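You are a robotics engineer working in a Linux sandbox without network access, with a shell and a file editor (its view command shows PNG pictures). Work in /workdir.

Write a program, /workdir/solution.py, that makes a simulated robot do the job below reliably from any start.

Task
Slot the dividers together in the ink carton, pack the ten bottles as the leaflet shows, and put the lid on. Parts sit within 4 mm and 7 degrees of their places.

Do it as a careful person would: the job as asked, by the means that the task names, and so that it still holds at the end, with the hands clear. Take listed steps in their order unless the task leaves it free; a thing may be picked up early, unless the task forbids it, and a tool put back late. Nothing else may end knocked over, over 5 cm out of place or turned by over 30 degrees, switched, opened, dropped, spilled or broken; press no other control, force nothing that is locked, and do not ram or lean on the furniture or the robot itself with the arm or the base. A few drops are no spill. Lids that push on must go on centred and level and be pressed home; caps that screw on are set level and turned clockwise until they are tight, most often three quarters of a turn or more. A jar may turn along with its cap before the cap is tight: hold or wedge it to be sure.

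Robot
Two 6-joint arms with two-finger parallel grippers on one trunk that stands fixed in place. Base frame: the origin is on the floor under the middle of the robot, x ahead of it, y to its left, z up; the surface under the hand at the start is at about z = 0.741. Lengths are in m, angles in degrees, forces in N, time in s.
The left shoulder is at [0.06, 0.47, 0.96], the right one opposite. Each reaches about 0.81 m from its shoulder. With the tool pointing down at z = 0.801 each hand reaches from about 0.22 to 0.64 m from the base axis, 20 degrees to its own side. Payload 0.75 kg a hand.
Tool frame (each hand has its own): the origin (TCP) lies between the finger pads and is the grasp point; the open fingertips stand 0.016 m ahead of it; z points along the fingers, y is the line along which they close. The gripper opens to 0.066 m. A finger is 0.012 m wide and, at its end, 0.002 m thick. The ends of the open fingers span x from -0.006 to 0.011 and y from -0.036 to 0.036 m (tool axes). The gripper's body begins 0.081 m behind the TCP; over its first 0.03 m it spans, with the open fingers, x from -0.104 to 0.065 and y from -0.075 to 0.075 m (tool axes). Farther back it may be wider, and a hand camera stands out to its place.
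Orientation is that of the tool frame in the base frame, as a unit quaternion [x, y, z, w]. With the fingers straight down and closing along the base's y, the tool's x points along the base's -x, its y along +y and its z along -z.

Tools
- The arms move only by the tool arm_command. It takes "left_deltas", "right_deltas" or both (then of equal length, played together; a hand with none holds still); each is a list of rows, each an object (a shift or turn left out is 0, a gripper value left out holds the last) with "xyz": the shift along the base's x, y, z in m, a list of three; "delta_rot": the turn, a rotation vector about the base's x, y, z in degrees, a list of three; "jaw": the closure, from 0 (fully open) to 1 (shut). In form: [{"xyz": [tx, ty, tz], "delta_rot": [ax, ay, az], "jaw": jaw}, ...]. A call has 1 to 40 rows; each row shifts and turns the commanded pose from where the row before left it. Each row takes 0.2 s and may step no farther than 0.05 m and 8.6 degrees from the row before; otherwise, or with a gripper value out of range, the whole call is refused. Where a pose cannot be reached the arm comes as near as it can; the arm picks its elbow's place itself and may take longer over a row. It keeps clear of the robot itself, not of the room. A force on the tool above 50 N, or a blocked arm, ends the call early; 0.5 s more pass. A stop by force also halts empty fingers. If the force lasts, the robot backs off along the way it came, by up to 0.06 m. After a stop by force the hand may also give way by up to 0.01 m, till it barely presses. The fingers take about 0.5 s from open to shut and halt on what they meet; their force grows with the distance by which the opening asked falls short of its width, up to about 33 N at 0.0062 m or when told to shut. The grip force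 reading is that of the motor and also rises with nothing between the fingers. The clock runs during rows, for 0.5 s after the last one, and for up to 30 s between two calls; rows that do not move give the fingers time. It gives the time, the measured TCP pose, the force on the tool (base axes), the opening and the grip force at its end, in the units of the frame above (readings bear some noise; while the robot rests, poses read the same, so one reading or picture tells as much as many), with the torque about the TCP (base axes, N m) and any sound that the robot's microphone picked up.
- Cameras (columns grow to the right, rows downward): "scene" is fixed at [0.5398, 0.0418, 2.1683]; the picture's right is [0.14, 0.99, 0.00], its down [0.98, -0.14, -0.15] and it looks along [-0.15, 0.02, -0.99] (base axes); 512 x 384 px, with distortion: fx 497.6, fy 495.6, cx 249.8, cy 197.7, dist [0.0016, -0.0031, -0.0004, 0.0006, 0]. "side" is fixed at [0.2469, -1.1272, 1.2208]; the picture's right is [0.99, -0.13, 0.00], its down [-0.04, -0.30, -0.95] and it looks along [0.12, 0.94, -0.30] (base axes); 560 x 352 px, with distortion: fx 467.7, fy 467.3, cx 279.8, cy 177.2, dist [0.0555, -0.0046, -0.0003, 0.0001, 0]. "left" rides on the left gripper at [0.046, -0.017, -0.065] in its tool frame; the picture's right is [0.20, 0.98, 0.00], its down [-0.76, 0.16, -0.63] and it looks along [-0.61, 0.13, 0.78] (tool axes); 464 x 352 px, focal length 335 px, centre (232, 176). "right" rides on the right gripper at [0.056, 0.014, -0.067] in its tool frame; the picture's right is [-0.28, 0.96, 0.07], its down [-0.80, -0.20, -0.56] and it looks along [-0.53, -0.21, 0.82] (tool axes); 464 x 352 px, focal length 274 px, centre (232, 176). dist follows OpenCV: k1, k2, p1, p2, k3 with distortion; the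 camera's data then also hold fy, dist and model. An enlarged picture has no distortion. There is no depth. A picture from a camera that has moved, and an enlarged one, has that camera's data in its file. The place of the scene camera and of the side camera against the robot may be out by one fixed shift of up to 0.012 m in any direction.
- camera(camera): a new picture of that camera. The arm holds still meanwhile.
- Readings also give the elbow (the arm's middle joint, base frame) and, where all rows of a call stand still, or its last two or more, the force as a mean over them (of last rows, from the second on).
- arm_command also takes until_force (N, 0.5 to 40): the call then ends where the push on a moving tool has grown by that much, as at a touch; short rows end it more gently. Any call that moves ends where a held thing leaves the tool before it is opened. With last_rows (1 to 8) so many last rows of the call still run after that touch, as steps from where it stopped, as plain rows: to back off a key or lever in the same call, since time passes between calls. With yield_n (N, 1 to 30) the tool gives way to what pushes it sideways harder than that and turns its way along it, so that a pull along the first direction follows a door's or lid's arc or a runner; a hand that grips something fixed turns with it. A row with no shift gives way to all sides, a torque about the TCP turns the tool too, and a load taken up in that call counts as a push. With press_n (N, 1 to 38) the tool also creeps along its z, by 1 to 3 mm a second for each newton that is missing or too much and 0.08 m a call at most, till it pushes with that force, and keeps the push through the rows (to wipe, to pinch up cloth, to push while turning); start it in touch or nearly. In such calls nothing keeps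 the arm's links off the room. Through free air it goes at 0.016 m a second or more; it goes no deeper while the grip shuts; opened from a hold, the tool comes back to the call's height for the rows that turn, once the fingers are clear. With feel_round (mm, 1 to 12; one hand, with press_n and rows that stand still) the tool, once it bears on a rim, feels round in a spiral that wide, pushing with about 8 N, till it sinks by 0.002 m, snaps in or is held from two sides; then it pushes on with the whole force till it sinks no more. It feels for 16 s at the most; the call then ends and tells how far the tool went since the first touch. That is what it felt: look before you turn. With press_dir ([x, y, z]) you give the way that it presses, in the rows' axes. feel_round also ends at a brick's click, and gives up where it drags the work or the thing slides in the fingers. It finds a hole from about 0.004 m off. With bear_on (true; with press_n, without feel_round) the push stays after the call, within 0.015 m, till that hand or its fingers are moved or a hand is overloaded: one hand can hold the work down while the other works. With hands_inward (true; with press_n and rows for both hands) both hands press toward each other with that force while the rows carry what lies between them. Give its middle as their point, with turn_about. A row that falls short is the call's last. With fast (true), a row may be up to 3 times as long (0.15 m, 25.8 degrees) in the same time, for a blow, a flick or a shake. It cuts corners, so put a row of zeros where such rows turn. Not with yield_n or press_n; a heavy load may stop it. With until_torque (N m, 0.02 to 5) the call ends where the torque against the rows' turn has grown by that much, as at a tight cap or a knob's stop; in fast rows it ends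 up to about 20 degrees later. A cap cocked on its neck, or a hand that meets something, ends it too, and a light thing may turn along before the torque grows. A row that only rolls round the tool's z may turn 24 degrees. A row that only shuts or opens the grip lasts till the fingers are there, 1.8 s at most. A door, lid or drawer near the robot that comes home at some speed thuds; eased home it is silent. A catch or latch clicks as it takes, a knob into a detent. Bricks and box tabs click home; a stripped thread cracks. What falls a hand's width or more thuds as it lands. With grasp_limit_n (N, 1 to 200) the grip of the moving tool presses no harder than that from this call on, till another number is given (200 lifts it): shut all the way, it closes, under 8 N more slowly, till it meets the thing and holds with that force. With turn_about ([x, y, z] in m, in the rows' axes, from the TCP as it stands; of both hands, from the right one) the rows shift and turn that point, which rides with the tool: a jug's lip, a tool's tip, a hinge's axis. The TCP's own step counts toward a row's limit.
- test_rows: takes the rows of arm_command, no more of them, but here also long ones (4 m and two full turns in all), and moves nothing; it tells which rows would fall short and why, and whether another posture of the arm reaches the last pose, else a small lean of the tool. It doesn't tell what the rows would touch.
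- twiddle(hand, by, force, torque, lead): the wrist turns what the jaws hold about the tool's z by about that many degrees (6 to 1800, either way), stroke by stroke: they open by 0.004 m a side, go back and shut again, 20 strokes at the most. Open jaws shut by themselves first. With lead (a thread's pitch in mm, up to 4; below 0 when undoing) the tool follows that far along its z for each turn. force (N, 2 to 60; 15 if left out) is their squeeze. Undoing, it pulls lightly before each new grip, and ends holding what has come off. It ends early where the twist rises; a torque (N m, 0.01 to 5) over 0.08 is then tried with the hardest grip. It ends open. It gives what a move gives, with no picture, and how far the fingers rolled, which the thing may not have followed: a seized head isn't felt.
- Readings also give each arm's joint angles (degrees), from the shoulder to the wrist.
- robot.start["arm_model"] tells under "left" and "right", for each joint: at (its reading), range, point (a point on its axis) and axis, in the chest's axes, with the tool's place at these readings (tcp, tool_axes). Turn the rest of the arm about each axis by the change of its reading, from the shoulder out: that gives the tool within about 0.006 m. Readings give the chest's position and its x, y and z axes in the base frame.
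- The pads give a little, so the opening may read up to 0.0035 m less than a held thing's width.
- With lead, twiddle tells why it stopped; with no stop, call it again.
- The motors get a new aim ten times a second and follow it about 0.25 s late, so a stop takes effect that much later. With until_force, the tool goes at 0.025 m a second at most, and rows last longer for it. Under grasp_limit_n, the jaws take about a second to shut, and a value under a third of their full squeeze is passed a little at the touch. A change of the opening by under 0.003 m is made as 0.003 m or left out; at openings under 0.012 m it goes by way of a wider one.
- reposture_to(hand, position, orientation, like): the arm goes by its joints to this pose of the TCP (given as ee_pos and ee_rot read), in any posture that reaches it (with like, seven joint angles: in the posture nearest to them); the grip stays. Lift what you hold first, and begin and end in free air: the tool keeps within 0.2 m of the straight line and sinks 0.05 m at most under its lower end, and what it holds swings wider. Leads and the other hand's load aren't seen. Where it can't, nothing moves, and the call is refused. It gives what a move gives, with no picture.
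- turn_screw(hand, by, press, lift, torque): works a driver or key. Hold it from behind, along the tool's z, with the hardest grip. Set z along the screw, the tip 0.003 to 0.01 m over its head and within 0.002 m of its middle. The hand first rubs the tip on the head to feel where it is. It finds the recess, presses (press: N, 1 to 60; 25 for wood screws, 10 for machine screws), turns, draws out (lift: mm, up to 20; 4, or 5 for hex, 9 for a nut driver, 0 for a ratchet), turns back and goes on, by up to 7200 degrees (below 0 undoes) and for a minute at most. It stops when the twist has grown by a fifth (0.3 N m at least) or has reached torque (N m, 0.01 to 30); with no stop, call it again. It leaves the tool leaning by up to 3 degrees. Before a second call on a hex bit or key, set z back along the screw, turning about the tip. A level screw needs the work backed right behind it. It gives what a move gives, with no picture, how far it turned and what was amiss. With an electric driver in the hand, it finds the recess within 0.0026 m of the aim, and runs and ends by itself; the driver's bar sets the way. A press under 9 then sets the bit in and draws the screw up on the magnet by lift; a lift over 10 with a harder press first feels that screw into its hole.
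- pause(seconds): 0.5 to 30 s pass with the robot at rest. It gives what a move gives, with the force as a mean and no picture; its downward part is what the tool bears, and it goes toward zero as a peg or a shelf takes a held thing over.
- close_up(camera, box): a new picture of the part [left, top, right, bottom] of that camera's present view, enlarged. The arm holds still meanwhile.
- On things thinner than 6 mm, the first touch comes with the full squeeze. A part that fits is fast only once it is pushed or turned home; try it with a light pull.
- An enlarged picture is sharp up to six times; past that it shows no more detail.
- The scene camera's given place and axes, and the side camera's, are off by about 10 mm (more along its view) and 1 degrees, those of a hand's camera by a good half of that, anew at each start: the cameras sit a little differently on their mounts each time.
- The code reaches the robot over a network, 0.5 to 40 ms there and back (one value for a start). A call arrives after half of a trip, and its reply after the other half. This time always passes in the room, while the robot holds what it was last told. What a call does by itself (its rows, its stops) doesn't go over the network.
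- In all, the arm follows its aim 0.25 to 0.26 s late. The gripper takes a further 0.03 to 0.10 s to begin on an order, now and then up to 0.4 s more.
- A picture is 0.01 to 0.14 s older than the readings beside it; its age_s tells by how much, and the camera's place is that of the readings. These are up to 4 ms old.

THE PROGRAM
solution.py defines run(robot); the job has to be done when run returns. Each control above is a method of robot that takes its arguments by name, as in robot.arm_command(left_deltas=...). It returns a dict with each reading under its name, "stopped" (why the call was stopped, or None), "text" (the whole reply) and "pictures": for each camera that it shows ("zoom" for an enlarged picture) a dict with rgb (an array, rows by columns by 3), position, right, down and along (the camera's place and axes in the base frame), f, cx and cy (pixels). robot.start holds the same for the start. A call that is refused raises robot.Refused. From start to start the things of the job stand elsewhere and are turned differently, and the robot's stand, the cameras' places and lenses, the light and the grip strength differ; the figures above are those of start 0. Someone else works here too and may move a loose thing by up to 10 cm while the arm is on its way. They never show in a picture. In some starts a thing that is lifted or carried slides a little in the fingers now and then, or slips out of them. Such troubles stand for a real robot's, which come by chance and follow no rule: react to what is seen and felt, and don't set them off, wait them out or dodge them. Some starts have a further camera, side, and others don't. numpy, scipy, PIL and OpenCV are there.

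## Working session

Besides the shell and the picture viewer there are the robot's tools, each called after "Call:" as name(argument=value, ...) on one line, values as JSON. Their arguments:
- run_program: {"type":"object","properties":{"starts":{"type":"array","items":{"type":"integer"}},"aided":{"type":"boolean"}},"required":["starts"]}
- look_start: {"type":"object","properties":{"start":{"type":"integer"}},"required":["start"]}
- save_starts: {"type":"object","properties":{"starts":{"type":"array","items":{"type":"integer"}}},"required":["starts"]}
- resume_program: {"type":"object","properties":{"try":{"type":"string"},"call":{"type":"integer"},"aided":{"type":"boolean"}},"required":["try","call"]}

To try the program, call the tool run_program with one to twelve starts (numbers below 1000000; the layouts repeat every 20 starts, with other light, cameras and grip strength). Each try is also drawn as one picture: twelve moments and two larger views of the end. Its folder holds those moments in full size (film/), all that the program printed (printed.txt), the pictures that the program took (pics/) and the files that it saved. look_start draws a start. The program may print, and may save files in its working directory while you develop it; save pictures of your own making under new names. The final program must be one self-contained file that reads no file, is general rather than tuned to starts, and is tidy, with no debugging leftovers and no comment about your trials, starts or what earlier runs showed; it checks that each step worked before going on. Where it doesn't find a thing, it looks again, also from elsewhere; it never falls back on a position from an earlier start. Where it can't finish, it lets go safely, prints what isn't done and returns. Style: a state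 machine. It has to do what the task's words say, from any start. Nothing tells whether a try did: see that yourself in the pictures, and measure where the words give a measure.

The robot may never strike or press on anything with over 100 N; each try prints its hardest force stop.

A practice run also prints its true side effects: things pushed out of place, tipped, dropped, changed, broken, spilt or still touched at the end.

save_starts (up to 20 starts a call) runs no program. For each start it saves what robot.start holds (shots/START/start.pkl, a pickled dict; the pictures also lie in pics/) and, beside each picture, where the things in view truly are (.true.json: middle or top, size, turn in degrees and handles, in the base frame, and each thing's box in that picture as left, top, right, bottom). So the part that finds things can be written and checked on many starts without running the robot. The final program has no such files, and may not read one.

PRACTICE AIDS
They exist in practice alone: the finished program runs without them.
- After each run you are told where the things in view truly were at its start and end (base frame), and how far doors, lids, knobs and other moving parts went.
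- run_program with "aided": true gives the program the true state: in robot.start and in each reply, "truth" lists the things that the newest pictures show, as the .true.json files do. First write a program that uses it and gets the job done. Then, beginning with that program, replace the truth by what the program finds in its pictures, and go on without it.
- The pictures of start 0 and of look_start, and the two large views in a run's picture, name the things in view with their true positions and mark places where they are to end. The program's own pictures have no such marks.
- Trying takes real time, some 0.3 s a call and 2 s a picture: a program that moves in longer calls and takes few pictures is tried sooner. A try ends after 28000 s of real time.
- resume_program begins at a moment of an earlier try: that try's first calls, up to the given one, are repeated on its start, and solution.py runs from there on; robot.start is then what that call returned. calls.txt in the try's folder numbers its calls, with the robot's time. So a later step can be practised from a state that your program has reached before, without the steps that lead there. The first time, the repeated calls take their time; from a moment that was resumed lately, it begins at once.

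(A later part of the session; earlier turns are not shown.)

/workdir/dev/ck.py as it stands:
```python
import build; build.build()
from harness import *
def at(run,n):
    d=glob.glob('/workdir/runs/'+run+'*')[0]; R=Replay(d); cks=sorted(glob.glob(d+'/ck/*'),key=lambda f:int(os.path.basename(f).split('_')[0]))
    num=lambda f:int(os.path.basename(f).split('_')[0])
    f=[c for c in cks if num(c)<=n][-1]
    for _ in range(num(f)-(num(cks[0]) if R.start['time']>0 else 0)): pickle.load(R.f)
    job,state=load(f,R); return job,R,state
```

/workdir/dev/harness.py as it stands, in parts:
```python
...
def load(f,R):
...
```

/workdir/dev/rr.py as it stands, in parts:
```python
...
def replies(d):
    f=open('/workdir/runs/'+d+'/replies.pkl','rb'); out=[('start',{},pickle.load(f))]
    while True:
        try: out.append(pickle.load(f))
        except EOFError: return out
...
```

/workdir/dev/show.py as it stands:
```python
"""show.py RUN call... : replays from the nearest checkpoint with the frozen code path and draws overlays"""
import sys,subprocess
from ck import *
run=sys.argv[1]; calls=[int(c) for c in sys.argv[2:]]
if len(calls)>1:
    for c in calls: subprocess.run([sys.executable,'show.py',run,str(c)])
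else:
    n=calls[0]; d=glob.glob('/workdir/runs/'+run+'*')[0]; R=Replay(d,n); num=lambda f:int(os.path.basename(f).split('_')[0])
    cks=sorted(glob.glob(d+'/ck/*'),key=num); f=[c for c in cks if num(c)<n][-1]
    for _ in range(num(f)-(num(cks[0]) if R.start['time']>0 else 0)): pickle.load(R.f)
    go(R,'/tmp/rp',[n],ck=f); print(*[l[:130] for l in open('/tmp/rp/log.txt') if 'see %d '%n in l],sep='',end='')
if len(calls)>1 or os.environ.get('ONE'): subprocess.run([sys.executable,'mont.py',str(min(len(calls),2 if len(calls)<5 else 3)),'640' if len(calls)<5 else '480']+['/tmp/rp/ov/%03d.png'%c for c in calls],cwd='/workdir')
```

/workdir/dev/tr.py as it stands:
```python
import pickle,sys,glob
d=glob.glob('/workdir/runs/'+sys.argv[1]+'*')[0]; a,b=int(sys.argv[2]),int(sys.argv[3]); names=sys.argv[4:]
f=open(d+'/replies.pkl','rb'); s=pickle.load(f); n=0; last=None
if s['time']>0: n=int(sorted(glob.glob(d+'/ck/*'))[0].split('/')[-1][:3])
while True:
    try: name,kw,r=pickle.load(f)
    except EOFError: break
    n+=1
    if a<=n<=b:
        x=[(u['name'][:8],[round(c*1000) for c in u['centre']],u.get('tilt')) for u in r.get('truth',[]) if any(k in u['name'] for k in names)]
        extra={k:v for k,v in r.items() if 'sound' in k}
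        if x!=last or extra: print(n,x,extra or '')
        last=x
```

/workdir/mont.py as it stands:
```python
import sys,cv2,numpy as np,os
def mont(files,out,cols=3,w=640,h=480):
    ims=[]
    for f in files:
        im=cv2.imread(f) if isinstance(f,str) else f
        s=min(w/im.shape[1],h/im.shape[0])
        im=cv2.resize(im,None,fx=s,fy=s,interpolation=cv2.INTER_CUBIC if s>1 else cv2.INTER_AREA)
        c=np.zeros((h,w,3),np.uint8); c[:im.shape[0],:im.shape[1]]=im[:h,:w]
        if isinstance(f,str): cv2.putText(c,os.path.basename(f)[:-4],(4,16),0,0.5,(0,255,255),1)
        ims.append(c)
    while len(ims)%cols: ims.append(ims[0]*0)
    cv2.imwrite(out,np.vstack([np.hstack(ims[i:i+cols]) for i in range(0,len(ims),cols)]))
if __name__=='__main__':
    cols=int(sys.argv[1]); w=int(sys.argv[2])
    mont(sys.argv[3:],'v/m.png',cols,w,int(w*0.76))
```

```bash
cd /workdir && cat src/50_arm*
```

```text
# ------------------------------------------------------------------------------------- the arms

JOINT_SIGNS = {"left": np.array([-1, 1, 1, -1, 1, -1]), "right": np.ones(6)}
LOWEST_JOINTS = np.array([-110, -70, 36, -125, 20, -165]) * DEG
HIGHEST_JOINTS = np.array([110, 68, 160, 125, 112, 165]) * DEG
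FULL_GAP, APPROACH = 0.066, 0.07
PLATFORM_FRONT, PLATFORM_TOP, COLUMN_RADIUS = 0.179, 0.837, 0.112
SAG = np.array([0, -1.3, -0.5, 0, 0.2, 0]) * DEG
TOOL_PLAY = spread(0.2, 0.2, 0.2, 0.05, 0.05, 0.05)


class Setback(Exception):
    """A step did not go as planned."""


def camera_pose(shot):
    pose = np.eye(4)
    pose[:3] = np.column_stack([shot["right"], shot["down"], shot["along"], shot["position"]])
    return to_pose(to_step(pose))


def slack(reading):
    """How far friction makes the joints trail their aim; at the shoulder it grows with the reach."""
    return np.array([0.09, 0.75 + 1.05 * norm(joint_frames(reading)[-1][:2, 3]), 0.35, 0.08, 0.22, 0.09]) * DEG


def gap_between(balls, others):
    distances = norm(balls[0][..., None, :] - others[0], axis=-1)
    return np.min(distances - balls[1][:, None] - others[1], axis=(-2, -1))


class Arm:
    """One arm with its hand and camera. Poses that go in or out are true ones, not readings."""

    def __init__(self, robot, world, side):
        self.robot, self.world, self.side, self.partner = robot, world, side, None
        belief = world.belief
        self.joints = ToolFrame(belief, Frame(belief, None, SHOULDERS[side], spread(10, 4, 1.5, 0.4, 0.4, 0)))
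        self.tool = Frame(belief, self.joints, IDENTITY, TOOL_PLAY)
        self.take_readings(robot.start)
        mount = inv(self.as_read(self.joints.reading)) @ camera_pose(robot.start["pictures"][side])
        self.camera = Frame(belief, self.tool, mount, spread(5, 5, 8, 0.7, 0.7, 0.7))
        self.wish = self.heading = self.sag = self.command = None
        self.start_afresh()

    @property
    def pose(self):
        return self.tool.pose

    @property
    def intent(self):
        """Where the tool would come to rest if nothing were in its way."""
        return self.joints.frames_at(self.wish)[-1]

    def as_read(self, reading):
        """The tool pose that the robot itself reckons from joint readings."""
        return SHOULDERS[self.side] @ joint_frames(reading)[-1]

    def start_afresh(self):
        """At the start and after a stop, the robot's command is what holds the arm where it is."""
        self.wish, self.heading, self.sag = self.joints.reading, np.zeros(6), SAG
        self.command = self.as_read(self.wish + SAG)

    def take_readings(self, reply):
        angles = np.delete(reply[f"{self.side}_joint angles"], 2) * DEG * JOINT_SIGNS[self.side]
        tool = joint_frames(angles)[-1]
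        tool[:3, 3] = reply[f"{self.side}_ee_pos"] - SHOULDERS[self.side][:3, 3]
        self.joints.reading, self.gap = joints_for(tool), reply[f"{self.side}_finger_gap"]
        self.world.belief.reset(self.tool.span, TOOL_PLAY)

    # What the arm can do.

    def strain(self, poses):
        """A cost that grows toward the joints' limits, and is infinite beyond them."""
        q = self.joints.reading_for(poses)
        room = np.minimum(q - LOWEST_JOINTS, HIGHEST_JOINTS - q)
        return np.where(np.all(room > 0, axis=-1), np.sum(ramp(room, 20 * DEG, 0) ** 2, axis=-1), np.inf)

    def bearing(self, poses):
        """The direction of places as seen from the shoulder."""
        way = poses[..., :2, 3] - SHOULDERS[self.side][:2, 3]
        return np.arctan2(way[..., 1], way[..., 0])

    def body(self, gap):
        """The hand as balls in the tool frame: their centres and radii."""
        fingers = finger_points(gap).reshape(-1, 3)
        balls = [(x, y, -93, 15) for x in (-12, 12) for y in range(-64, 65, 16)]
        balls += [(-10, 0, -125, 35), (0, 0, -160, 35), (0, 0, -200, 40),
                  (-60, 0, -125, 22), (-85, 0, -118, 29), (-100, 0, -110, 28)]
        balls = np.vstack([np.multiply(balls, MM), np.r_[(self.camera.nominal @ shift(z=-0.012))[:3, 3], 0.02]])
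        return np.vstack([fingers, balls[:, :3]]), np.r_[np.zeros(len(fingers)), balls[:, 3]]

    def balls(self, reading):
        """The hand and the forearm at these joint readings, as balls in the base frame."""
        frames, (centres, radii) = self.joints.frames_at(reading), self.body(0)
        forearm = np.linspace(frames[2][:3, 3], frames[3][:3, 3], 8)
        return np.vstack([carry(frames[-1], centres[radii > 0]), forearm]), np.r_[radii[radii > 0], np.full(8, 0.04)]

    def clearance(self, poses, gap, solids):
        """The least distance from the hand, at each of these poses, to the table, the solids and the robot.

        The robot guards its own body by the pose as read, not by the true one.
        """
        centres, radii = self.body(gap)
        points = carry(poses, centres)
        x, y, z = np.moveaxis(carry(self.as_read(self.joints.reading_for(poses)), centres), -1, 0)
        distances = [points[..., 2] - self.world.table.pose[2, 3], self.world.distance(points, solids),
                     np.maximum(x - PLATFORM_FRONT, z - PLATFORM_TOP),
                     np.hypot(x - SHOULDERS[self.side][0, 3], y - SHOULDERS[self.side][1, 3]) - COLUMN_RADIUS]
        return np.min(np.min(distances, axis=0) - radii, axis=-1)

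    def elbow_room(self, poses, solids):
        """The open hand's clearance, also from the other arm as that stands now."""
        centres, radii = self.body(FULL_GAP)
        apart = gap_between((carry(poses, centres), radii), self.partner.balls(self.partner.joints.reading))
        return np.minimum(self.clearance(poses, FULL_GAP, solids), apart)

    def hulls(self):
        """Convex parts of the arm, for what they hide from a camera."""
        frames, cube = self.joints.frames_at(self.joints.reading), np.column_stack(grid(*[(-1, 1)] * 3))
        parts = [np.vstack([carry(a, 0.04 * cube), carry(b, 0.04 * cube)])
                 for a, b in itertools.pairwise([frames[1], frames[2], frames[3], self.pose @ shift(z=-0.13)])]
        for middle, half in (((0, 0, -93), (30, 77, 14)), ((-75, 0, -115), (43, 24, 28))):
            parts.append(carry(self.pose, (middle + cube * half) * MM))
        return parts + [carry(self.camera.pose @ shift(z=-0.012), 0.014 * cube)]

    def fingers(self):
        return [carry(self.pose, finger) for finger in finger_points(self.gap)]

    # Moving.

    def drive(self, wishes, gap=None, rest=0, **options):
        """Sends rows for the joint readings that are wished, allowing for each joint's sag and friction."""
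        rows = []
        for wish in wishes:
            self.heading = np.where(np.abs(wish - self.wish) > 0.03 * DEG, np.sign(wish - self.wish), self.heading)
            self.sag = SAG + (self.sag - SAG) * np.exp(-np.abs(wish - self.wish).max() / (40 * DEG))
            command = self.as_read(wish + self.sag + self.heading * slack(wish))
            step = step_between(self.command, command)
            parts = 1 + int(max(norm(step[:3]) / 0.049, norm(step[3:]) / (8.5 * DEG)))
            rows += [{"xyz": (step[:3] / parts).tolist(), "delta_rot": (step[3:] / parts / DEG).tolist()}] * parts
            self.wish, self.command = wish, command
        rows += [{}] * rest
        if gap is not None:
            rows[0] = dict(rows[0], jaw=float(np.clip(1 - gap / FULL_GAP, 0, 1)))
        for first in range(0, len(rows), 40):
            reply = self.robot.arm_command(**{f"{self.side}_deltas": rows[first:first + 40]}, **options)
            self.take_readings(reply)
            trouble = reply["stopped"] or next((key for key in reply if "out of reach" in key), None)
            if trouble:
                self.start_afresh()
                raise Setback(f"the {self.side} arm stopped: {trouble}")

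    def learn(self, start, wishes):
        """Corrects the sag by how far a free move missed, unless the shoulder has merely stuck."""
        miss, heading = self.wish - self.joints.reading, self.heading[1]
        one_way = np.all(np.diff(wishes[:, 1], prepend=start[1]) * heading > -0.03 * DEG)
        followed = one_way and (self.joints.reading - start)[1] * heading > 0.3 * DEG
        miss[1] *= followed or miss[1] * heading > 0
        self.sag, self.wish = self.sag + miss, self.joints.reading

    def readings_along(self, start, end, pace):
        step = step_between(start, end)
        count = 1 + int(max(norm(step[:3]) / pace, norm(step[3:]) / (6 * DEG)))
        parts = np.outer(np.arange(1, count + 1) / count, step)
        poses = to_pose(parts) @ start
        poses[:, :3, 3] = start[:3, 3] + parts[:, :3]
        return self.joints.reading_for(poses)

    def follow(self, readings, touching=False, **options):
        """Leads the joints through these readings. Free moves teach how far they trail their aim."""
        if np.isnan(readings).any():
            raise Setback(f"a pose is out of the {self.side} arm's reach")
        start = self.joints.reading
        self.drive(readings, **options)
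        if not touching:
            if norm(step_between(self.pose, self.intent)[:3]) > 0.03:
                raise Setback(f"the {self.side} arm is held back")
            self.learn(start, np.array(readings))

    def go(self, goal, pace=0.025, **options):
        """Goes in a straight line; pace is the length of a row."""
        self.follow(self.readings_along(self.intent, goal, pace), **options)

    def swayed(self, pose, offset):
        """The pose in which the waist and the wrist, which have little friction, shift a load by a level offset."""
        out, aside = turn("z", -self.bearing(pose))[:2, :2] @ offset
        radius = norm((pose - SHOULDERS[self.side])[:2, 3])
        return self.joints.frames_at(self.joints.reading_for(pose) + [aside / radius, 0, 0, 0, -out / 0.25, 0])[-1]

    def wiggle(self, goal, width=1.5 * MM):
        """Goes to a pose that is near, while the load is swayed to all sides."""
        poses = [self.swayed(goal, width * np.sin([2 * phase, phase])) for phase in np.linspace(0, 2 * np.pi, 13)]
        self.follow(self.joints.reading_for(np.array(poses)), touching=True)

    def settle(self, goal, tip=np.zeros(3), tolerance=0.6 * MM, tries=5):
        """Nudges a point of the tool frame to where it is at the goal, at the height that it has.

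        The shoulder, which has by far the most friction, stays as it is.
        """
        allowed = np.r_[tolerance, tolerance, spread(0, 0, 1.2, 0.8, 0.8, 0.4)[2:]]
        reluctance = np.diag((np.array([1.5, 0.01, 1, 1.5, 1.5, 2]) * DEG) ** -2.0)
        for _ in range(tries):
            miss = step_between(self.pose @ shift(*tip), goal @ shift(*tip)) * [1, 1, 0, 1, 1, 1]
            if norm(miss[:2]) > 0.02:
                raise Setback(f"the {self.side} arm is held back")
            if np.all(np.abs(miss) < allowed * [1, 1, 1, 1.5, 1.5, 1]):
                return
            twists = joint_twists(self.joints.frames_at(self.joints.reading))
            jacobian = own_steps(shift(*carry(self.pose, tip)[0]), twists) / allowed[:, None]
            nudge = np.linalg.solve(jacobian.T @ jacobian + reluctance, jacobian.T @ (miss / allowed))
            self.heading = self.heading * [1, 0, 1, 1, 1, 1]
            self.follow([self.wish + 0.8 * nudge])

    def reach(self, goal, gap):
        """Goes to a grasp; the last part of the way runs along the fingers."""
        if np.any(np.abs(to_step(inv(self.pose) @ goal @ shift(z=-APPROACH))) > spread(20, 20, 20, 10, 10, 10)):
            self.travel(goal @ shift(z=-APPROACH))
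        self.go(goal @ shift(z=-0.045), gap=gap)
        self.go(goal @ shift(z=-0.027), pace=0.01)
        self.settle(goal @ shift(z=-0.027), tolerance=2 * MM)
        self.go(goal @ shift(z=-0.005), pace=0.01)
        self.go(goal, pace=0.005)
        self.settle(goal, tolerance=1 * MM, tries=3)

    def withdraw(self):
        self.wish = self.joints.reading
        self.go(self.pose @ shift(z=-0.03), pace=0.01)
        self.go(self.pose @ shift(z=0.03 - APPROACH), gap=FULL_GAP, rest=1)

    def travel(self, goal, room=0.025, **options):
        """Goes to a pose in free air, over whatever stands between."""
        start, held = self.intent, self.world.riders(self.tool)
        solids, routes = self.world.solids(*held), []
        for rise, inward in itertools.product((0, 0.02, 0.04, 0.07, 0.11), (0, 25 * DEG)):
            level = max(start[2, 3], goal[2, 3]) + rise
            ends = [raised(end, min(level - end[2, 3], 2 * rise)) for end in (start, goal)]
            up, down = self.readings_along(start, ends[0], 0.03), self.readings_along(ends[1], goal, 0.03)
            swing = self.joints.reading_for(ends[1]) - up[-1]
            if np.isnan(np.vstack([up, swing, down])).any():
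                continue
            count = 2 + int(np.max((np.abs(swing) + 2 * inward) / (np.array([4, 4, 6, 6, 6, 7]) * DEG)))
            share = np.arange(1, count + 1)[:, None] / count
            across = up[-1] + share * swing + np.sin(np.pi * share) * inward * np.array([0, -0.8, 1, 0, -0.2, 0])
            poses = self.joints.frames_at(across)[-1]
            clearance = self.elbow_room(poses, solids).min()
            for thing in held:
                skin = carry(poses @ thing.local, self.world.scale * skin_of(thing.shape))
                clearance = min(clearance, self.world.distance(skin, solids).min())
            routes.append((clearance, np.vstack([up, across, down]) if rise else across))
            if clearance >= room:
                break
        clearance, readings = max(routes, key=lambda route: route[0], default=(0, None))
        if clearance <= 2 * MM:
            raise Setback(f"the {self.side} arm has no free way")
        self.follow(readings, **options)

    def rise(self):
        """Goes straight up until the hand and its load are above the things."""
        height = self.world.table.pose[2, 3] + 0.17 - self.pose[2, 3]
        if height > 0:
            self.wish = self.joints.reading
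            readings = self.readings_along(self.pose, raised(self.pose, height), 0.01)
            readings = readings[np.isfinite(readings).all(axis=1)]
            if len(readings):
                self.follow(readings, touching=True)

    def touch_down(self):
        """Goes straight down until something bears the hand or its load."""
        while self.pose[2, 3] - self.intent[2, 3] < 0.008:
            self.go(raised(self.intent, -0.005), touching=True)

    def park(self):
        """Goes to the robot's side, clear of the other arm and of the scene camera's view."""
        side = np.sign(SHOULDERS[self.side][1, 3])
        goal = shift(0.22, 0.68 * side, 1.03) @ turn("z", 0.9 * side) @ POINTING_DOWN
        if norm(step_between(self.pose, goal)[:3]) > 0.06:
            self.travel(goal, room=0.04)

    def set_gap(self, gap, force=200, rest=1):
        self.drive([], gap=gap, rest=1 + rest, grasp_limit_n=force)

    def viewpoint(self, place, distance=0.2, tilt=0.0, swerve=0.0, roll=0.0):
        """A pose from which the camera sees a place past the fingers, as near to the wish as may be."""
        farther, tilts, share = grid((0, 0.04, 0.08, 0.14, 0.22), np.arange(-20, 61, 10) * DEG, (1, 0.6, 0.2))
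        poses = (shift(*place[:3, 3]) @ turn("z", self.bearing(place)) @ turn("y", -tilts)
                 @ turn("x", swerve * share) @ POINTING_DOWN @ turn("z", roll * share)
                 @ shift(0.36 * (distance + farther) - 0.03, 0, -distance - farther))
        cost = (self.strain(poses) + 8 * farther + 2 * np.abs(tilts - tilt) + 2 * (1 - share)
                + np.where(self.elbow_room(poses, self.world.solids()) > 0.05, 0, np.inf))
        return poses[cost.argmin()] if np.isfinite(cost.min()) else None


class Cameras:
    """Takes pictures, with the robot's own parts marked in them."""

    def __init__(self, robot, world, arms):
        self.robot, self.world, self.arms = robot, world, arms
        self.scene = Frame(world.belief, None, camera_pose(robot.start["pictures"]["scene"]),
                           spread(12, 12, 20, 1, 1, 1))

    def shot(self, camera, left=0.0, top=0.0, part=1.0):
        """An enlarged part of a camera's view, given in shares of its width and height."""
        height, width = self.robot.start["pictures"][camera]["rgb"].shape[:2]
        box = [round(left * width), round(top * height), round((left + part) * width), round((top + part) * height)]
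        return self.robot.close_up(camera=camera, box=box)["pictures"]["zoom"]

    def develop(self, shot, frame):
        picture = Picture(shot, frame)
        for arm in self.arms:
            doubt = np.sqrt(np.diag(self.world.belief.cov)[arm.camera.span][:3].max())
            for hull in arm.fingers() + ([] if frame is arm.camera else arm.hulls()):
                picture.cover(hull, 1.2 * MM + 1.5 * doubt)
        return picture

    def from_hand(self, arm, with_fingers=False):
        shot = self.shot(arm.side)
        arm.joints.reading = joints_for(inv(SHOULDERS[arm.side]) @ camera_pose(shot) @ inv(arm.camera.nominal))
        if with_fingers:
            fingers = Thing(self.world, "fingers", OPEN_FINGERS, arm.tool)
            self.world.measure(Picture(shot, arm.camera), fingers, restarts=40)
        return self.develop(shot, arm.camera)

    def close_look(self, arm, place, *view, with_fingers=False):
        """Takes a hand to a viewpoint for a picture of a place; None if it has no such viewpoint."""
        goal = None if self.world.riders(arm.tool) else arm.viewpoint(place, *view)
        if goal is None:
            return None
        arm.travel(goal, room=0.04, gap=FULL_GAP, rest=1)
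        return self.from_hand(arm, with_fingers)

    def overview(self):
        """The scene camera's whole view at nearly three times its plain sharpness."""
        corners = itertools.product((0, 0.328, 0.656), repeat=2)
        tiles = [self.shot("scene", left, top, 0.344) for left, top in corners]
        return self.develop(stitch(self.shot("scene"), tiles), self.scene)
```

```bash
cd /workdir/dev && export OMP_NUM_THREADS=1 && python3 tr.py 031_start419 110 152 long carton | cut -c1-200; ls /workdir/runs/031_start419 /workdir/runs/031_start419/pics | head -120
```

```text
110 [('ink cart', [353, 54, 766], 0), ('long div', [352, 54, 798], 2)] 
111 [('ink cart', [353, 53, 766], 0), ('long div', [352, 54, 785], 2)] 
112 [('ink cart', [353, 53, 766], 0), ('long div', [352, 53, 771], 2)] 
113 [('ink cart', [353, 54, 766], 0), ('long div', [353, 53, 768], 0)] 
114 [('ink cart', [353, 54, 766], 0), ('long div', [353, 53, 767], 0)] 
115 [('ink cart', [353, 54, 766], 0), ('long div', [352, 53, 767], 1)] 
117 [('ink cart', [353, 54, 766], 0), ('long div', [352, 54, 767], 0)] 
118 [('ink cart', [352, 55, 766], 0), ('long div', [353, 55, 789], 2)] 
120 [('ink cart', [352, 54, 766], 0), ('long div', [353, 53, 777], 1)] 
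121 [('ink cart', [352, 54, 766], 0), ('long div', [353, 54, 776], 1)] 
122 [('ink cart', [352, 55, 766], 0), ('long div', [353, 55, 767], 0)] 
123 [('ink cart', [352, 55, 766], 0), ('long div', [352, 56, 767], 0)] 
124 [('ink cart', [352, 55, 766], 0), ('long div', [353, 56, 767], 1)] 
126 [('ink cart', [352, 55, 766], 0), ('long div', [351, 55, 767], 1)] 
127 [('ink cart', [352, 56, 766], 0), ('long div', [352, 55, 794], 1)] 
129 [('ink cart', [352, 56, 766], 0), ('long div', [351, 57, 776], 0)] 
130 [('ink cart', [352, 56, 766], 0), ('long div', [352, 56, 775], 1)] 
132 [('ink cart', [352, 56, 766], 0), ('long div', [352, 56, 774], 1)] 
133 [('ink cart', [352, 57, 766], 0), ('long div', [351, 57, 767], 0)] 
134 [('ink cart', [352, 56, 766], 0), ('long div', [351, 57, 767], 0)] 
138 [('ink cart', [352, 54, 766], 0), ('long div', [352, 53, 800], 1)] 
140 [('ink cart', [352, 54, 766], 0), ('long div', [352, 55, 779], 0)] 
141 [('ink cart', [352, 56, 766], 0), ('long div', [351, 57, 767], 0)] 
142 [('ink cart', [351, 57, 766], 0), ('long div', [350, 57, 767], 1)] 
143 [('ink cart', [351, 57, 766], 0), ('long div', [349, 57, 767], 1)] 
147 [('ink cart', [349, 58, 766], 0), ('long div', [337, 58, 741], 90)] 
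/workdir/runs/031_start419:
calls.txt
ck
film
film.png
log.txt
ov
pics
printed.txt
replies.pkl
solution.py

/workdir/runs/031_start419/pics:
000_left.json
000_left.png
000_right.json
000_right.png
000_scene.json
000_scene.png
000_side.json
000_side.png
005_zoom.json
005_zoom.png
006_zoom.json
006_zoom.png
007_zoom.json
007_zoom.png
008_zoom.json
008_zoom.png
009_zoom.json
009_zoom.png
010_zoom.json
010_zoom.png
011_zoom.json
011_zoom.png
012_zoom.json
012_zoom.png
013_zoom.json
013_zoom.png
014_zoom.json
014_zoom.png
017_zoom.json
017_zoom.png
020_zoom.json
020_zoom.png
023_zoom.json
023_zoom.png
026_zoom.json
026_zoom.png
029_zoom.json
029_zoom.png
033_zoom.json
033_zoom.png
036_zoom.json
036_zoom.png
040_zoom.json
040_zoom.png
043_zoom.json
043_zoom.png
046_zoom.json
046_zoom.png
049_zoom.json
049_zoom.png
052_zoom.json
052_zoom.png
055_zoom.json
055_zoom.png
057_zoom.json
057_zoom.png
061_zoom.json
061_zoom.png
072_zoom.json
072_zoom.png
075_zoom.json
075_zoom.png
082_zoom.json
082_zoom.png
084_zoom.json
084_zoom.png
095_zoom.json
095_zoom.png
098_zoom.json
098_zoom.png
105_zoom.json
105_zoom.png
107_zoom.json
107_zoom.png
115_zoom.json
115_zoom.png
118_zoom.json
118_zoom.png
122_zoom.json
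122_zoom.png
130_zoom.json
130_zoom.png
132_zoom.json
132_zoom.png
140_zoom.json
140_zoom.png
143_zoom.json
143_zoom.png
150_zoom.json
150_zoom.png
153_zoom.json
153_zoom.png
161_zoom.json
161_zoom.png
165_zoom.json
165_zoom.png
170_zoom.json
170_zoom.png
174_zoom.json
174_zoom.png
176_zoom.json
176_zoom.png
179_zoom.json
179_zoom.png
182_zoom.json
182_zoom.png
183_zoom.json
```

```bash
cd /workdir/dev && export OMP_NUM_THREADS=1 && python3 show.py 031_start419 116 125 136 144 2>&1 | tail -3; cat tr.py; python3 - <<'E'
import pickle
R=pickle.load(open('/workdir/runs/031_start419/replies.pkl','rb'))
print(type(R), len(R))
E
```

```text
    see 136 long divider q0.77 n382 [-1.4 -3 0.4 -3.5 -0.2 0.1] sd [0.7 0.2 0.5 0.2 0.4 0.1] 
    see 144 carton q0.73 n35 [0 0.9 0 0 0 0.3] sd [1.9 0.3 0.2 0.1 0.1 0.4] 
    see 144 long divider q0.70 n337 [-1.7 1.5 0.6 1.6 -0.5 -0.3] sd [0.7 0.2 0.5 0.2 0.4 0.1] 
import pickle,sys,glob
d=glob.glob('/workdir/runs/'+sys.argv[1]+'*')[0]; a,b=int(sys.argv[2]),int(sys.argv[3]); names=sys.argv[4:]
f=open(d+'/replies.pkl','rb'); s=pickle.load(f); n=0; last=None
if s['time']>0: n=int(sorted(glob.glob(d+'/ck/*'))[0].split('/')[-1][:3])
while True:
    try: name,kw,r=pickle.load(f)
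    except EOFError: break
    n+=1
    if a<=n<=b:
        x=[(u['name'][:8],[round(c*1000) for c in u['centre']],u.get('tilt')) for u in r.get('truth',[]) if any(k in u['name'] for k in names)]
        extra={k:v for k,v in r.items() if 'sound' in k}
        if x!=last or extra: print(n,x,extra or '')
        last=x
<class 'dict'> 24
```

View /workdir/v/m.png

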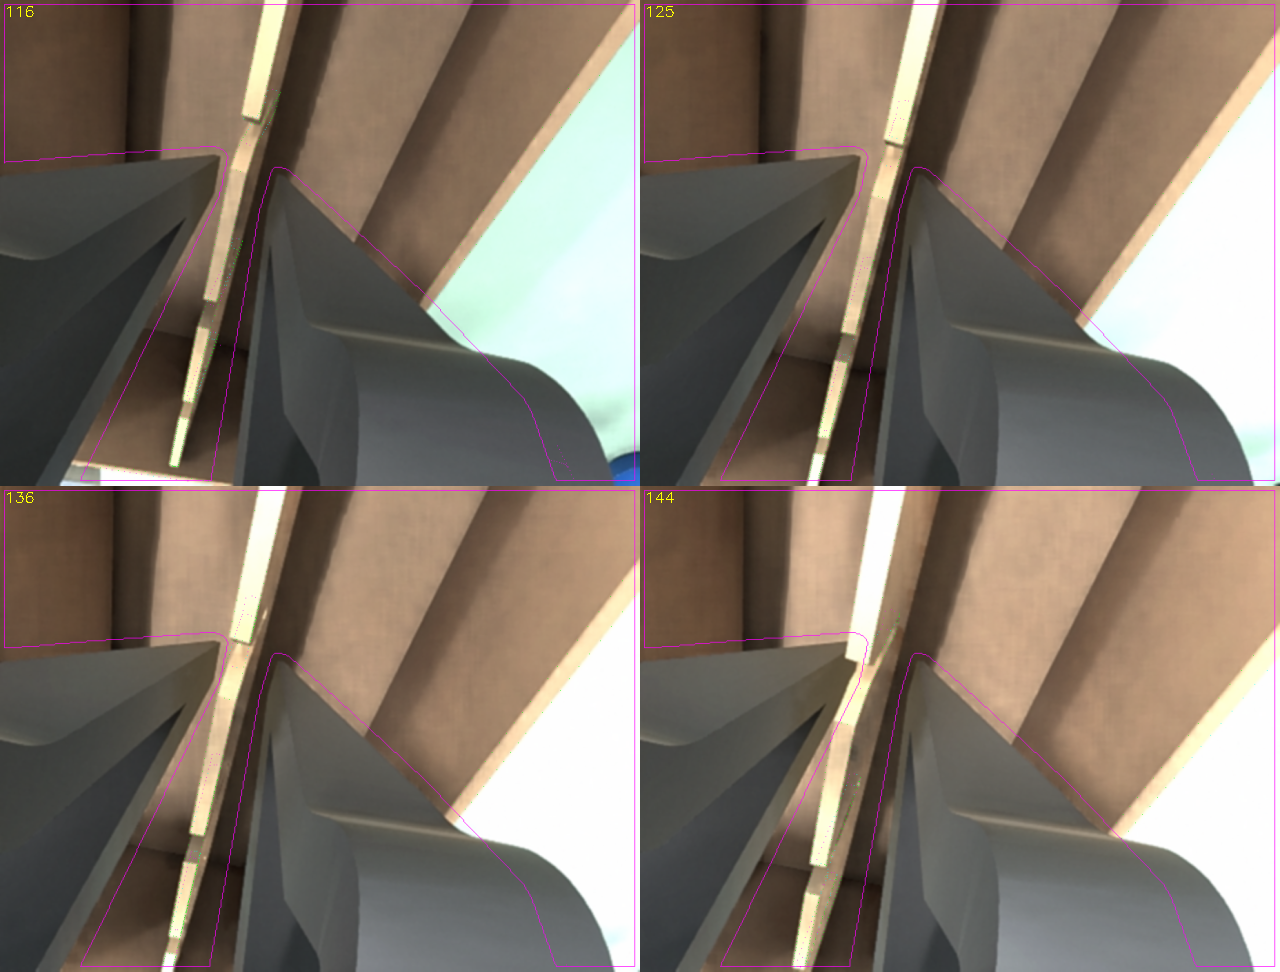

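```bash
cd /workdir && cat src/40_world*
```

```text
# ----------------------------------------------------------------------------------- the world

KNOWN = spread(0.01, 0.01, 0.01, 0.01, 0.01, 0.01)
SPOTTED = spread(5, 5, 0.1, 0.02, 0.02, 2.5)
ANYWHERE = spread(200, 200, 0.1, 0.02, 0.02, 30)
IN_RACK = spread(10, 0.5, 0.3, 0.5, 0.2, 0.4)
NUDGED = spread(1.5, 1.5, 0, 0, 0, 0.8)
SHOVED = spread(7, 7, 0, 0, 0, 4)
JOGGED = spread(0.6, 0.5, 0.1, 1, 0.1, 0.7)


class Thing:
    """A thing of the job. Its frame rides with the table, the rack, the carton or a hand.

    The anchor is where that frame lies in the thing: at its foot, under its side or in the grip.
    """

    def __init__(self, world, name, shape, frame=None):
        self.world, self.name, self.shape = world, name, shape
        self.frame = frame or Frame(world.belief, world.table, IDENTITY, KNOWN)
        self.own_scale = 1.0 if shape in (LEAFLET, OPEN_FINGERS) else None
        self.anchor, self.found, self.seat = IDENTITY, False, None

    def put(self, parent, local, sigma, anchor=IDENTITY):
        self.frame.put(parent, local @ anchor, sigma)
        self.anchor = anchor

    @property
    def local(self):
        return self.frame.local @ inv(self.anchor)

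    @property
    def pose(self):
        return self.frame.pose @ inv(self.anchor)

    @property
    def is_lying(self):
        return tilt_of(self.pose) > 60 * DEG

    @property
    def scale(self):
        return self.own_scale or self.world.scale


class World:
    """Finds the things in pictures and keeps their estimate up to date."""

    def __init__(self):
        self.belief = Belief()
        self.size_span = self.belief.add([0.03])
        self.table = Frame(self.belief, None, shift(z=0.741), spread(0, 0, 8, 0, 0, 0))
        self.table_edge = self.last_loss = None
        self.leaflet, self.carton = Thing(self, "leaflet", LEAFLET), Thing(self, "carton", CARTON)
        self.lid, self.rack = Thing(self, "lid", LID), Thing(self, "rack", RACK)
        self.long_divider = Thing(self, "long divider", LONG_DIVIDER)
        self.short_dividers = [Thing(self, "short divider", SHORT_DIVIDER) for _ in SLOTS]
        self.dividers = [self.long_divider] + self.short_dividers
        self.bottles = [Thing(self, "bottle", None) for _ in range(10)]
        self.things = [self.carton, self.lid, self.rack] + self.dividers + self.bottles + [self.leaflet]

    @property
    def scale(self):
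        return 0.985 + self.belief.mean[self.size_span][0]

    def sized(self, x=0.0, y=0.0, z=0.0):
        """A shift that is given in the shapes' millimetres."""
        return shift(*(np.multiply(value, MM * self.scale) for value in (x, y, z)))

    @property
    def bottle_side(self):
        """The anchor of a bottle that lies on the table."""
        return self.sized(BODY_RADIUS, 0, np.mean(LABEL_HEIGHTS)) @ turn("y", -np.pi / 2)

    def solids(self, *apart_from):
        return [(thing.shape, thing.pose @ stretch(thing.scale))
                for thing in self.things if thing.found and thing not in apart_from]

    def distance(self, points, solids, far=0.1):
        """How far points are from the nearest of the solids, up to a limit."""
        nearest = np.full(points.shape[:-1], far)
        for shape, pose in solids:
            near = np.hypot(points[..., 0] - pose[0, 3], points[..., 1] - pose[1, 3]) < shape.extent + far
            if near.any():
                nearest[near] = np.minimum(nearest[near], distance_to(shape, carry(inv(pose), points[near])))
        return nearest

    def riders(self, frame):
        return [thing for thing in self.things if thing.found and thing.frame.parent is frame]

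    def bottles_of(self, ink):
        return [bottle for bottle in self.bottles if bottle.found and bottle.shape is BOTTLES[ink]]

    def holder_of(self, thing):
        """What stands on the table with the thing in it; else the thing itself."""
        return next((holder for holder in (self.carton, self.rack) if thing.frame.parent is holder.frame), thing)

    # Following things that have been found.

    def relation(self, picture, thing):
        """The Jacobian of a thing's own step against the camera, and of its scale."""
        jacobian = np.zeros((7, len(self.belief.mean)))
        jacobian[:6] = own_steps(thing.pose, thing.frame.linearise()[1] - picture.frame.linearise()[1])
        jacobian[6, self.size_span] = thing.own_scale is None
        return jacobian

    def match(self, picture, thing, restarts=0):
        """The best Match of a thing. While it is a mediocre one, the fit is restarted from elsewhere."""
        jacobian = self.relation(picture, thing)
        cov, others = jacobian @ self.belief.cov @ jacobian.T, self.solids(thing)
        best = match_outline(picture, thing.shape, thing.pose, thing.scale, cov, others)
        for step in 0.7 * RANDOM.standard_normal((restarts, 7)) @ root_of(cov).T:
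            if best and best.quality < thing.shape.least_match + 0.2:
                match = match_outline(picture, thing.shape, thing.pose @ to_pose(step), thing.scale, cov, others)
                if match and match.quality > best.quality + 0.04:
                    best = match
        return best

    def absorb(self, picture, thing, match):
        seen = inv(picture.frame.pose) @ match.pose

        def model():
            miss = to_step(inv(picture.frame.pose @ seen) @ thing.pose)
            return np.r_[miss, thing.scale - match.scale], self.relation(picture, thing)

        self.belief.absorb(model, match.info, match.pull)

    def measure(self, picture, thing, *doubts, restarts=2):
        """The quality of a thing's match where it is thought to be: 0 if it is not there, None if out of sight.

        The doubts, smallest first, are how far it may have moved since it was last seen. A larger
        one is taken only where it explains the picture clearly better.
        """
        cov, best, bar = self.belief.cov, None, thing.shape.least_match
        for doubt in doubts or [KNOWN]:
            self.belief.cov = cov.copy()
            thing.frame.loosen(doubt)
            match = self.match(picture, thing, restarts)
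            if match and match.quality >= bar:
                best, bar = (match, self.belief.cov), match.quality + 0.08
            bar = max(bar, SURE_MATCH)
            if match is None or bar > 0.88:
                break
        self.belief.cov = best[1] if best else cov
        if best:
            self.absorb(picture, thing, best[0])
        return best[0].quality if best else None if match is None else 0

    def measure_with_contents(self, picture, holder):
        """Measures a thing on the table and what stands in it; gives the outcome for each."""
        seen = {holder: self.measure(picture, holder, NUDGED, SHOVED)}
        doubts = [JOGGED] if seen[holder] == 0 else [JOGGED, 4 * JOGGED]
        for thing in self.riders(holder.frame):
            seen[thing] = self.measure(picture, thing, *doubts)
        return seen

    def measure_afresh(self, picture, thing, parent, places, margin, sigma, anchor=IDENTITY):
        """Puts a thing near that one of the places on a parent frame which the picture bears out best.

        A later place must do better by the margin. If none fits, the thing is left at the first.
        Gives what measure gives.
        """
        best, bar = None, thing.shape.least_match
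        for place in places:
            thing.put(parent, place, sigma, anchor)
            match = self.match(picture, thing)
            if match and match.quality >= bar:
                best, bar = (match, place), match.quality + margin
            if bar > 0.95:
                break
        thing.put(parent, best[1] if best else places[0], sigma, anchor)
        if best:
            self.absorb(picture, thing, best[0])
        return best[0].quality if best else None if match is None else 0

    def slide_along(self, picture, divider):
        """Finds how far along its slot a divider stands; its long edges would fit anywhere."""
        places = divider.local @ shift(np.array([0, -7, 7, -14, 14, -21, 21]) * MM)
        return self.measure_afresh(picture, divider, self.rack.frame, places, 0.02, np.minimum(IN_RACK, 5 * JOGGED))

    def learn_camera(self, picture):
        """Corrects a hand's camera by the things near it, provided that they agree on where it is."""
        def distance(thing):
            return norm((thing.pose - picture.frame.pose)[:3, 3]) - thing.shape.extent

        picture.classify(self.table.pose[2, 3])
        near = sorted((thing for thing in self.things if thing.found and len(thing.shape.edges)
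                       and distance(thing) < 0.4), key=distance)
        belief = self.belief
        outcomes = [(SURE_MATCH, belief.mean, belief.cov)]
        for attempt in range(8):
            belief.mean, belief.cov = outcomes[0][1].copy(), outcomes[0][2].copy()
            self.align(picture)
            qualities = [self.measure(picture, thing) for thing in near]
            agreement = np.mean([SURE_MATCH] + [quality for quality in qualities if quality is not None])
            outcomes.append((agreement, belief.mean, belief.cov))
            if agreement > 0.74 - 0.02 * attempt:
                break
            RANDOM.shuffle(near)
        agreement, belief.mean, belief.cov = max(outcomes, key=lambda outcome: outcome[0])
        return agreement > SURE_MATCH

    def align(self, picture):
        """Brings a camera that may be several degrees off into line, by the things' colours."""
        camera, twists = picture.frame.linearise()
        jacobian = own_steps(camera, twists)
        root, solids = root_of(jacobian @ self.belief.cov @ jacobian.T), self.solids()

        def score(guesses, _):
            undo = camera @ inv(to_pose(guesses @ root.T)) @ inv(camera)
            return sum(picture.resemblance(shape, undo @ pose) * (1 if len(shape.drums) else 3)
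                       for shape, pose in solids) - 0.02 * np.sum(guesses ** 2, axis=1)

        best = camera @ to_pose(root @ anneal(score, 6, 2500, 200, 12))

        def model():
            pose, twists = picture.frame.linearise()
            return to_step(inv(best) @ pose), own_steps(pose, twists)

        moves = [own_steps(shift(x, y, 0.3), np.eye(6))[:2] for x, y, _ in 0.08 * radials(3)]
        self.belief.absorb(model, sum(move.T @ move for move in moves) / (6 * MM) ** 2, np.zeros(6))

    # Finding things.

    def is_plausible(self, guess):
        return guess.resemblance >= GOOD_RESEMBLANCE and self.inside_table(guess.pose[:2, 3]) > -0.08

    def is_taken(self, pose, *apart_from):
        """Whether something that has been found already stands at this place."""
        return any(distance_to(shape, (inv(other) @ raised(pose, 2 * MM))[:3, 3]) < 8 * MM
                   for shape, other in self.solids(*apart_from))

    def try_out(self, picture, thing, pose, parent, sigma, anchor=IDENTITY):
        """The Match of a thing whose anchor is supposed to be near this pose, if its edges bear that out."""
        thing.put(parent, inv(parent.pose) @ pose @ inv(anchor), sigma, anchor)
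        match = self.match(picture, thing)
        return match if match and match.quality >= (HALF_HIDDEN_MATCH if thing is self.rack else SURE_MATCH) else None

    def lose(self, thing):
        """Forgets a thing, so that it is looked for anew. What is packed stays with the carton."""
        thing.found, thing.seat, self.last_loss = False, None, thing.pose[:2, 3]
        thing.put(self.table, on_ground(thing.pose), KNOWN)
        if thing is self.rack:
            for divider in self.riders(thing.frame):
                self.lose(divider)

    def stand(self, picture, thing, match, anchor=IDENTITY):
        """Enters a thing that has been found on the table."""
        thing.put(self.table, on_ground(match.pose @ anchor) @ inv(anchor), ANYWHERE, anchor)
        self.absorb(picture, thing, match)
        thing.found = True

    def search(self, picture):
        """Looks through a picture for all things that have not been found."""
        picture.classify(self.table.pose[2, 3])
        if self.table_edge is None:
            self.trace_table(picture)
        if not self.leaflet.found:
            self.search_leaflet(picture)
        for thing in (self.lid, self.carton, self.rack):
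            if not thing.found:
                self.search_block(picture, thing)
        self.search_bottles(picture)
        missing = [divider for divider in self.dividers if not divider.found]
        if self.rack.found and missing:
            for divider in missing:
                self.search_rack(picture, divider)
            if len(missing) > 1 and not self.riders(self.rack.frame):
                self.lose(self.rack)

    def search_leaflet(self, picture):
        guesses = [guess for scale in (0.88, 0.96, 1.04) for guess in
                   likely_poses(picture, LEAFLET, self.table.pose, scale, np.arange(-35, 36, 7) * DEG, 2, 0.05)]
        best = max(guesses, key=lambda guess: guess.resemblance, default=None)
        if best and best.resemblance > 0.55:
            self.leaflet.own_scale, info = float(best.scale), np.diag([1e5, 1e5, 0, 0, 0, 1e4, 0])
            self.stand(picture, self.leaflet, Match(best.pose, best.scale, info, np.zeros(7), best.resemblance, 0))

    def search_block(self, picture, thing):
        yaws, riders, tried = yaw_of(thing.pose) + np.arange(-85, 90, 10) * DEG, self.riders(thing.frame), []
        for guess in likely_poses(picture, thing.shape, self.table.pose, self.scale, yaws, 12):
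            if self.is_plausible(guess) and not self.is_taken(guess.pose, *riders):
                for thing.shape in (FULL_RACK, RACK) if thing is self.rack else (thing.shape,):
                    match = self.try_out(picture, thing, guess.pose, self.table, SPOTTED)
                    if match:
                        tried.append((guess.resemblance + 2 * match.quality, match))
        if tried:
            self.stand(picture, thing, max(tried, key=lambda entry: entry[0])[1])
        else:
            thing.put(self.table, shift(-1) @ turn("z", yaws.mean()), KNOWN)

    def bottle_guesses(self, picture, ink):
        """Guesses at where a bottle stands or lies, each with the bottle's anchor."""
        standing = likely_poses(picture, BOTTLES[ink], self.table.pose, self.scale, np.zeros(1), 14)
        lying = likely_poses(picture, FALLEN_BOTTLES[ink], self.table.pose, self.scale, np.arange(0, 360, 15) * DEG, 40)
        return ([(guess, IDENTITY) for guess in standing]
                + [(guess._replace(pose=pose), self.bottle_side) for guess in lying for pose in guess.pose @ HALF_TURNS])

    def search_bottles(self, picture):
        def missing(ink):
            return next((bottle for bottle in self.bottles
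                         if not bottle.found and bottle.name in ("bottle", f"{ink} bottle")), None)

        tried = []
        for ink in filter(missing, INKS):
            missing(ink).shape = BOTTLES[ink]
            for guess, anchor in self.bottle_guesses(picture, ink):
                if self.is_plausible(guess) and not self.is_taken(guess.pose):
                    match = self.try_out(picture, missing(ink), guess.pose, self.table, SPOTTED * [1, 1, 1, 1, 1, 3], anchor)
                    if match:
                        tried.append((guess.resemblance + 2 * match.quality, ink, anchor, picture.frame.pose, match))
        for _, ink, anchor, camera, match in sorted(tried, key=lambda entry: -entry[0]):
            bottle, match = missing(ink), match._replace(pose=picture.frame.pose @ inv(camera) @ match.pose)
            if bottle and not self.is_taken(match.pose @ anchor):
                bottle.name, bottle.shape = f"{ink} bottle", BOTTLES[ink]
                self.stand(picture, bottle, match, anchor)

    def search_rack(self, picture, divider):
        slots = [slot for slot in self.rack.pose @ self.sized(0, RACK_SLOTS, RACK_FLOOR)
                 if all(abs((inv(slot) @ other.pose)[1, 3]) > 0.01 for other in self.riders(self.rack.frame))]
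        tried = [(self.try_out(picture, divider, pose, self.rack.frame, IN_RACK), pose)
                 for slot in slots for pose in slot @ turn("x", np.array([0, -5, 5]) * DEG)]
        tried = [entry for entry in tried if entry[0]]
        if tried:
            match, pose = max(tried, key=lambda entry: entry[0].quality - tilt_of(entry[1]))
            divider.put(self.rack.frame, inv(self.rack.pose) @ pose, IN_RACK)
            self.absorb(picture, divider, match)
            self.slide_along(picture, divider)
            divider.found = True

    def trace_table(self, picture):
        """Notes how far the table's top reaches."""
        x, y = np.meshgrid(np.arange(0.1, 0.8, 0.004), np.arange(-0.7, 0.7, 0.004))
        spots = carry(inv(picture.frame.pose) @ self.table.pose, np.stack([x, y, 0 * x], axis=-1))
        bare = (picture.lookup(picture.colours["table"], picture.project(spots)) > 0.6).astype(np.uint8)
        labels = cv2.connectedComponents(cv2.morphologyEx(bare, cv2.MORPH_OPEN, np.ones((7, 7))))[1]
        largest = labels == 1 + np.bincount(labels.ravel(), minlength=2)[1:].argmax()
        if largest.any():
            self.table_edge = cv2.convexHull(np.column_stack([x[largest], y[largest]]).astype(np.float32))[:, 0]

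    def inside_table(self, points):
        """How far inside the table's edge the points lie."""
        inward = unit(np.roll(self.table_edge, -1, axis=0) - self.table_edge)[:, ::-1] * [-1, 1]
        return np.min(points[..., :2] @ inward.T - np.sum(inward * self.table_edge, axis=1), axis=-1)

    def read_leaflet(self, picture):
        """The inks of the leaflet's three bottle steps in their order, or None if not legible."""
        def sample(*patch):
            points = carry(inv(picture.frame.pose) @ self.leaflet.pose,
                           on_leaflet(*patch, 20) * MM * self.leaflet.scale)
            pixels = picture.project(points)
            return np.log(picture.lookup(picture.rgb, pixels) + 6), picture.lookup(picture.clear, pixels) > 0

        paper, clear = sample(-210, 210, 10, 280)
        if not self.leaflet.found or clear.sum() < 40:
            return None
        paper, shown = np.percentile(paper[clear], 70, axis=0), []
        for patch in ((122, 157, 232, 264), (-172, -148, 136, 170), (-51, -12, 129, 166)):
            tone, clear = sample(*patch)
            red, green, blue = (tone - paper).T
            inks = (red - green > 0.5, blue - red > 0.4, (green < -0.9) & (np.abs(red - blue) < 0.25))
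            shown.append(np.mean(np.array(inks) & clear, axis=1))
        ranked = sorted((-np.array(shown)[range(3), order].sum(), order)
                        for order in itertools.permutations(range(3)))
        return [INKS[k] for k in ranked[0][1]] if ranked[1][0] - ranked[0][0] > 0.15 else None
```

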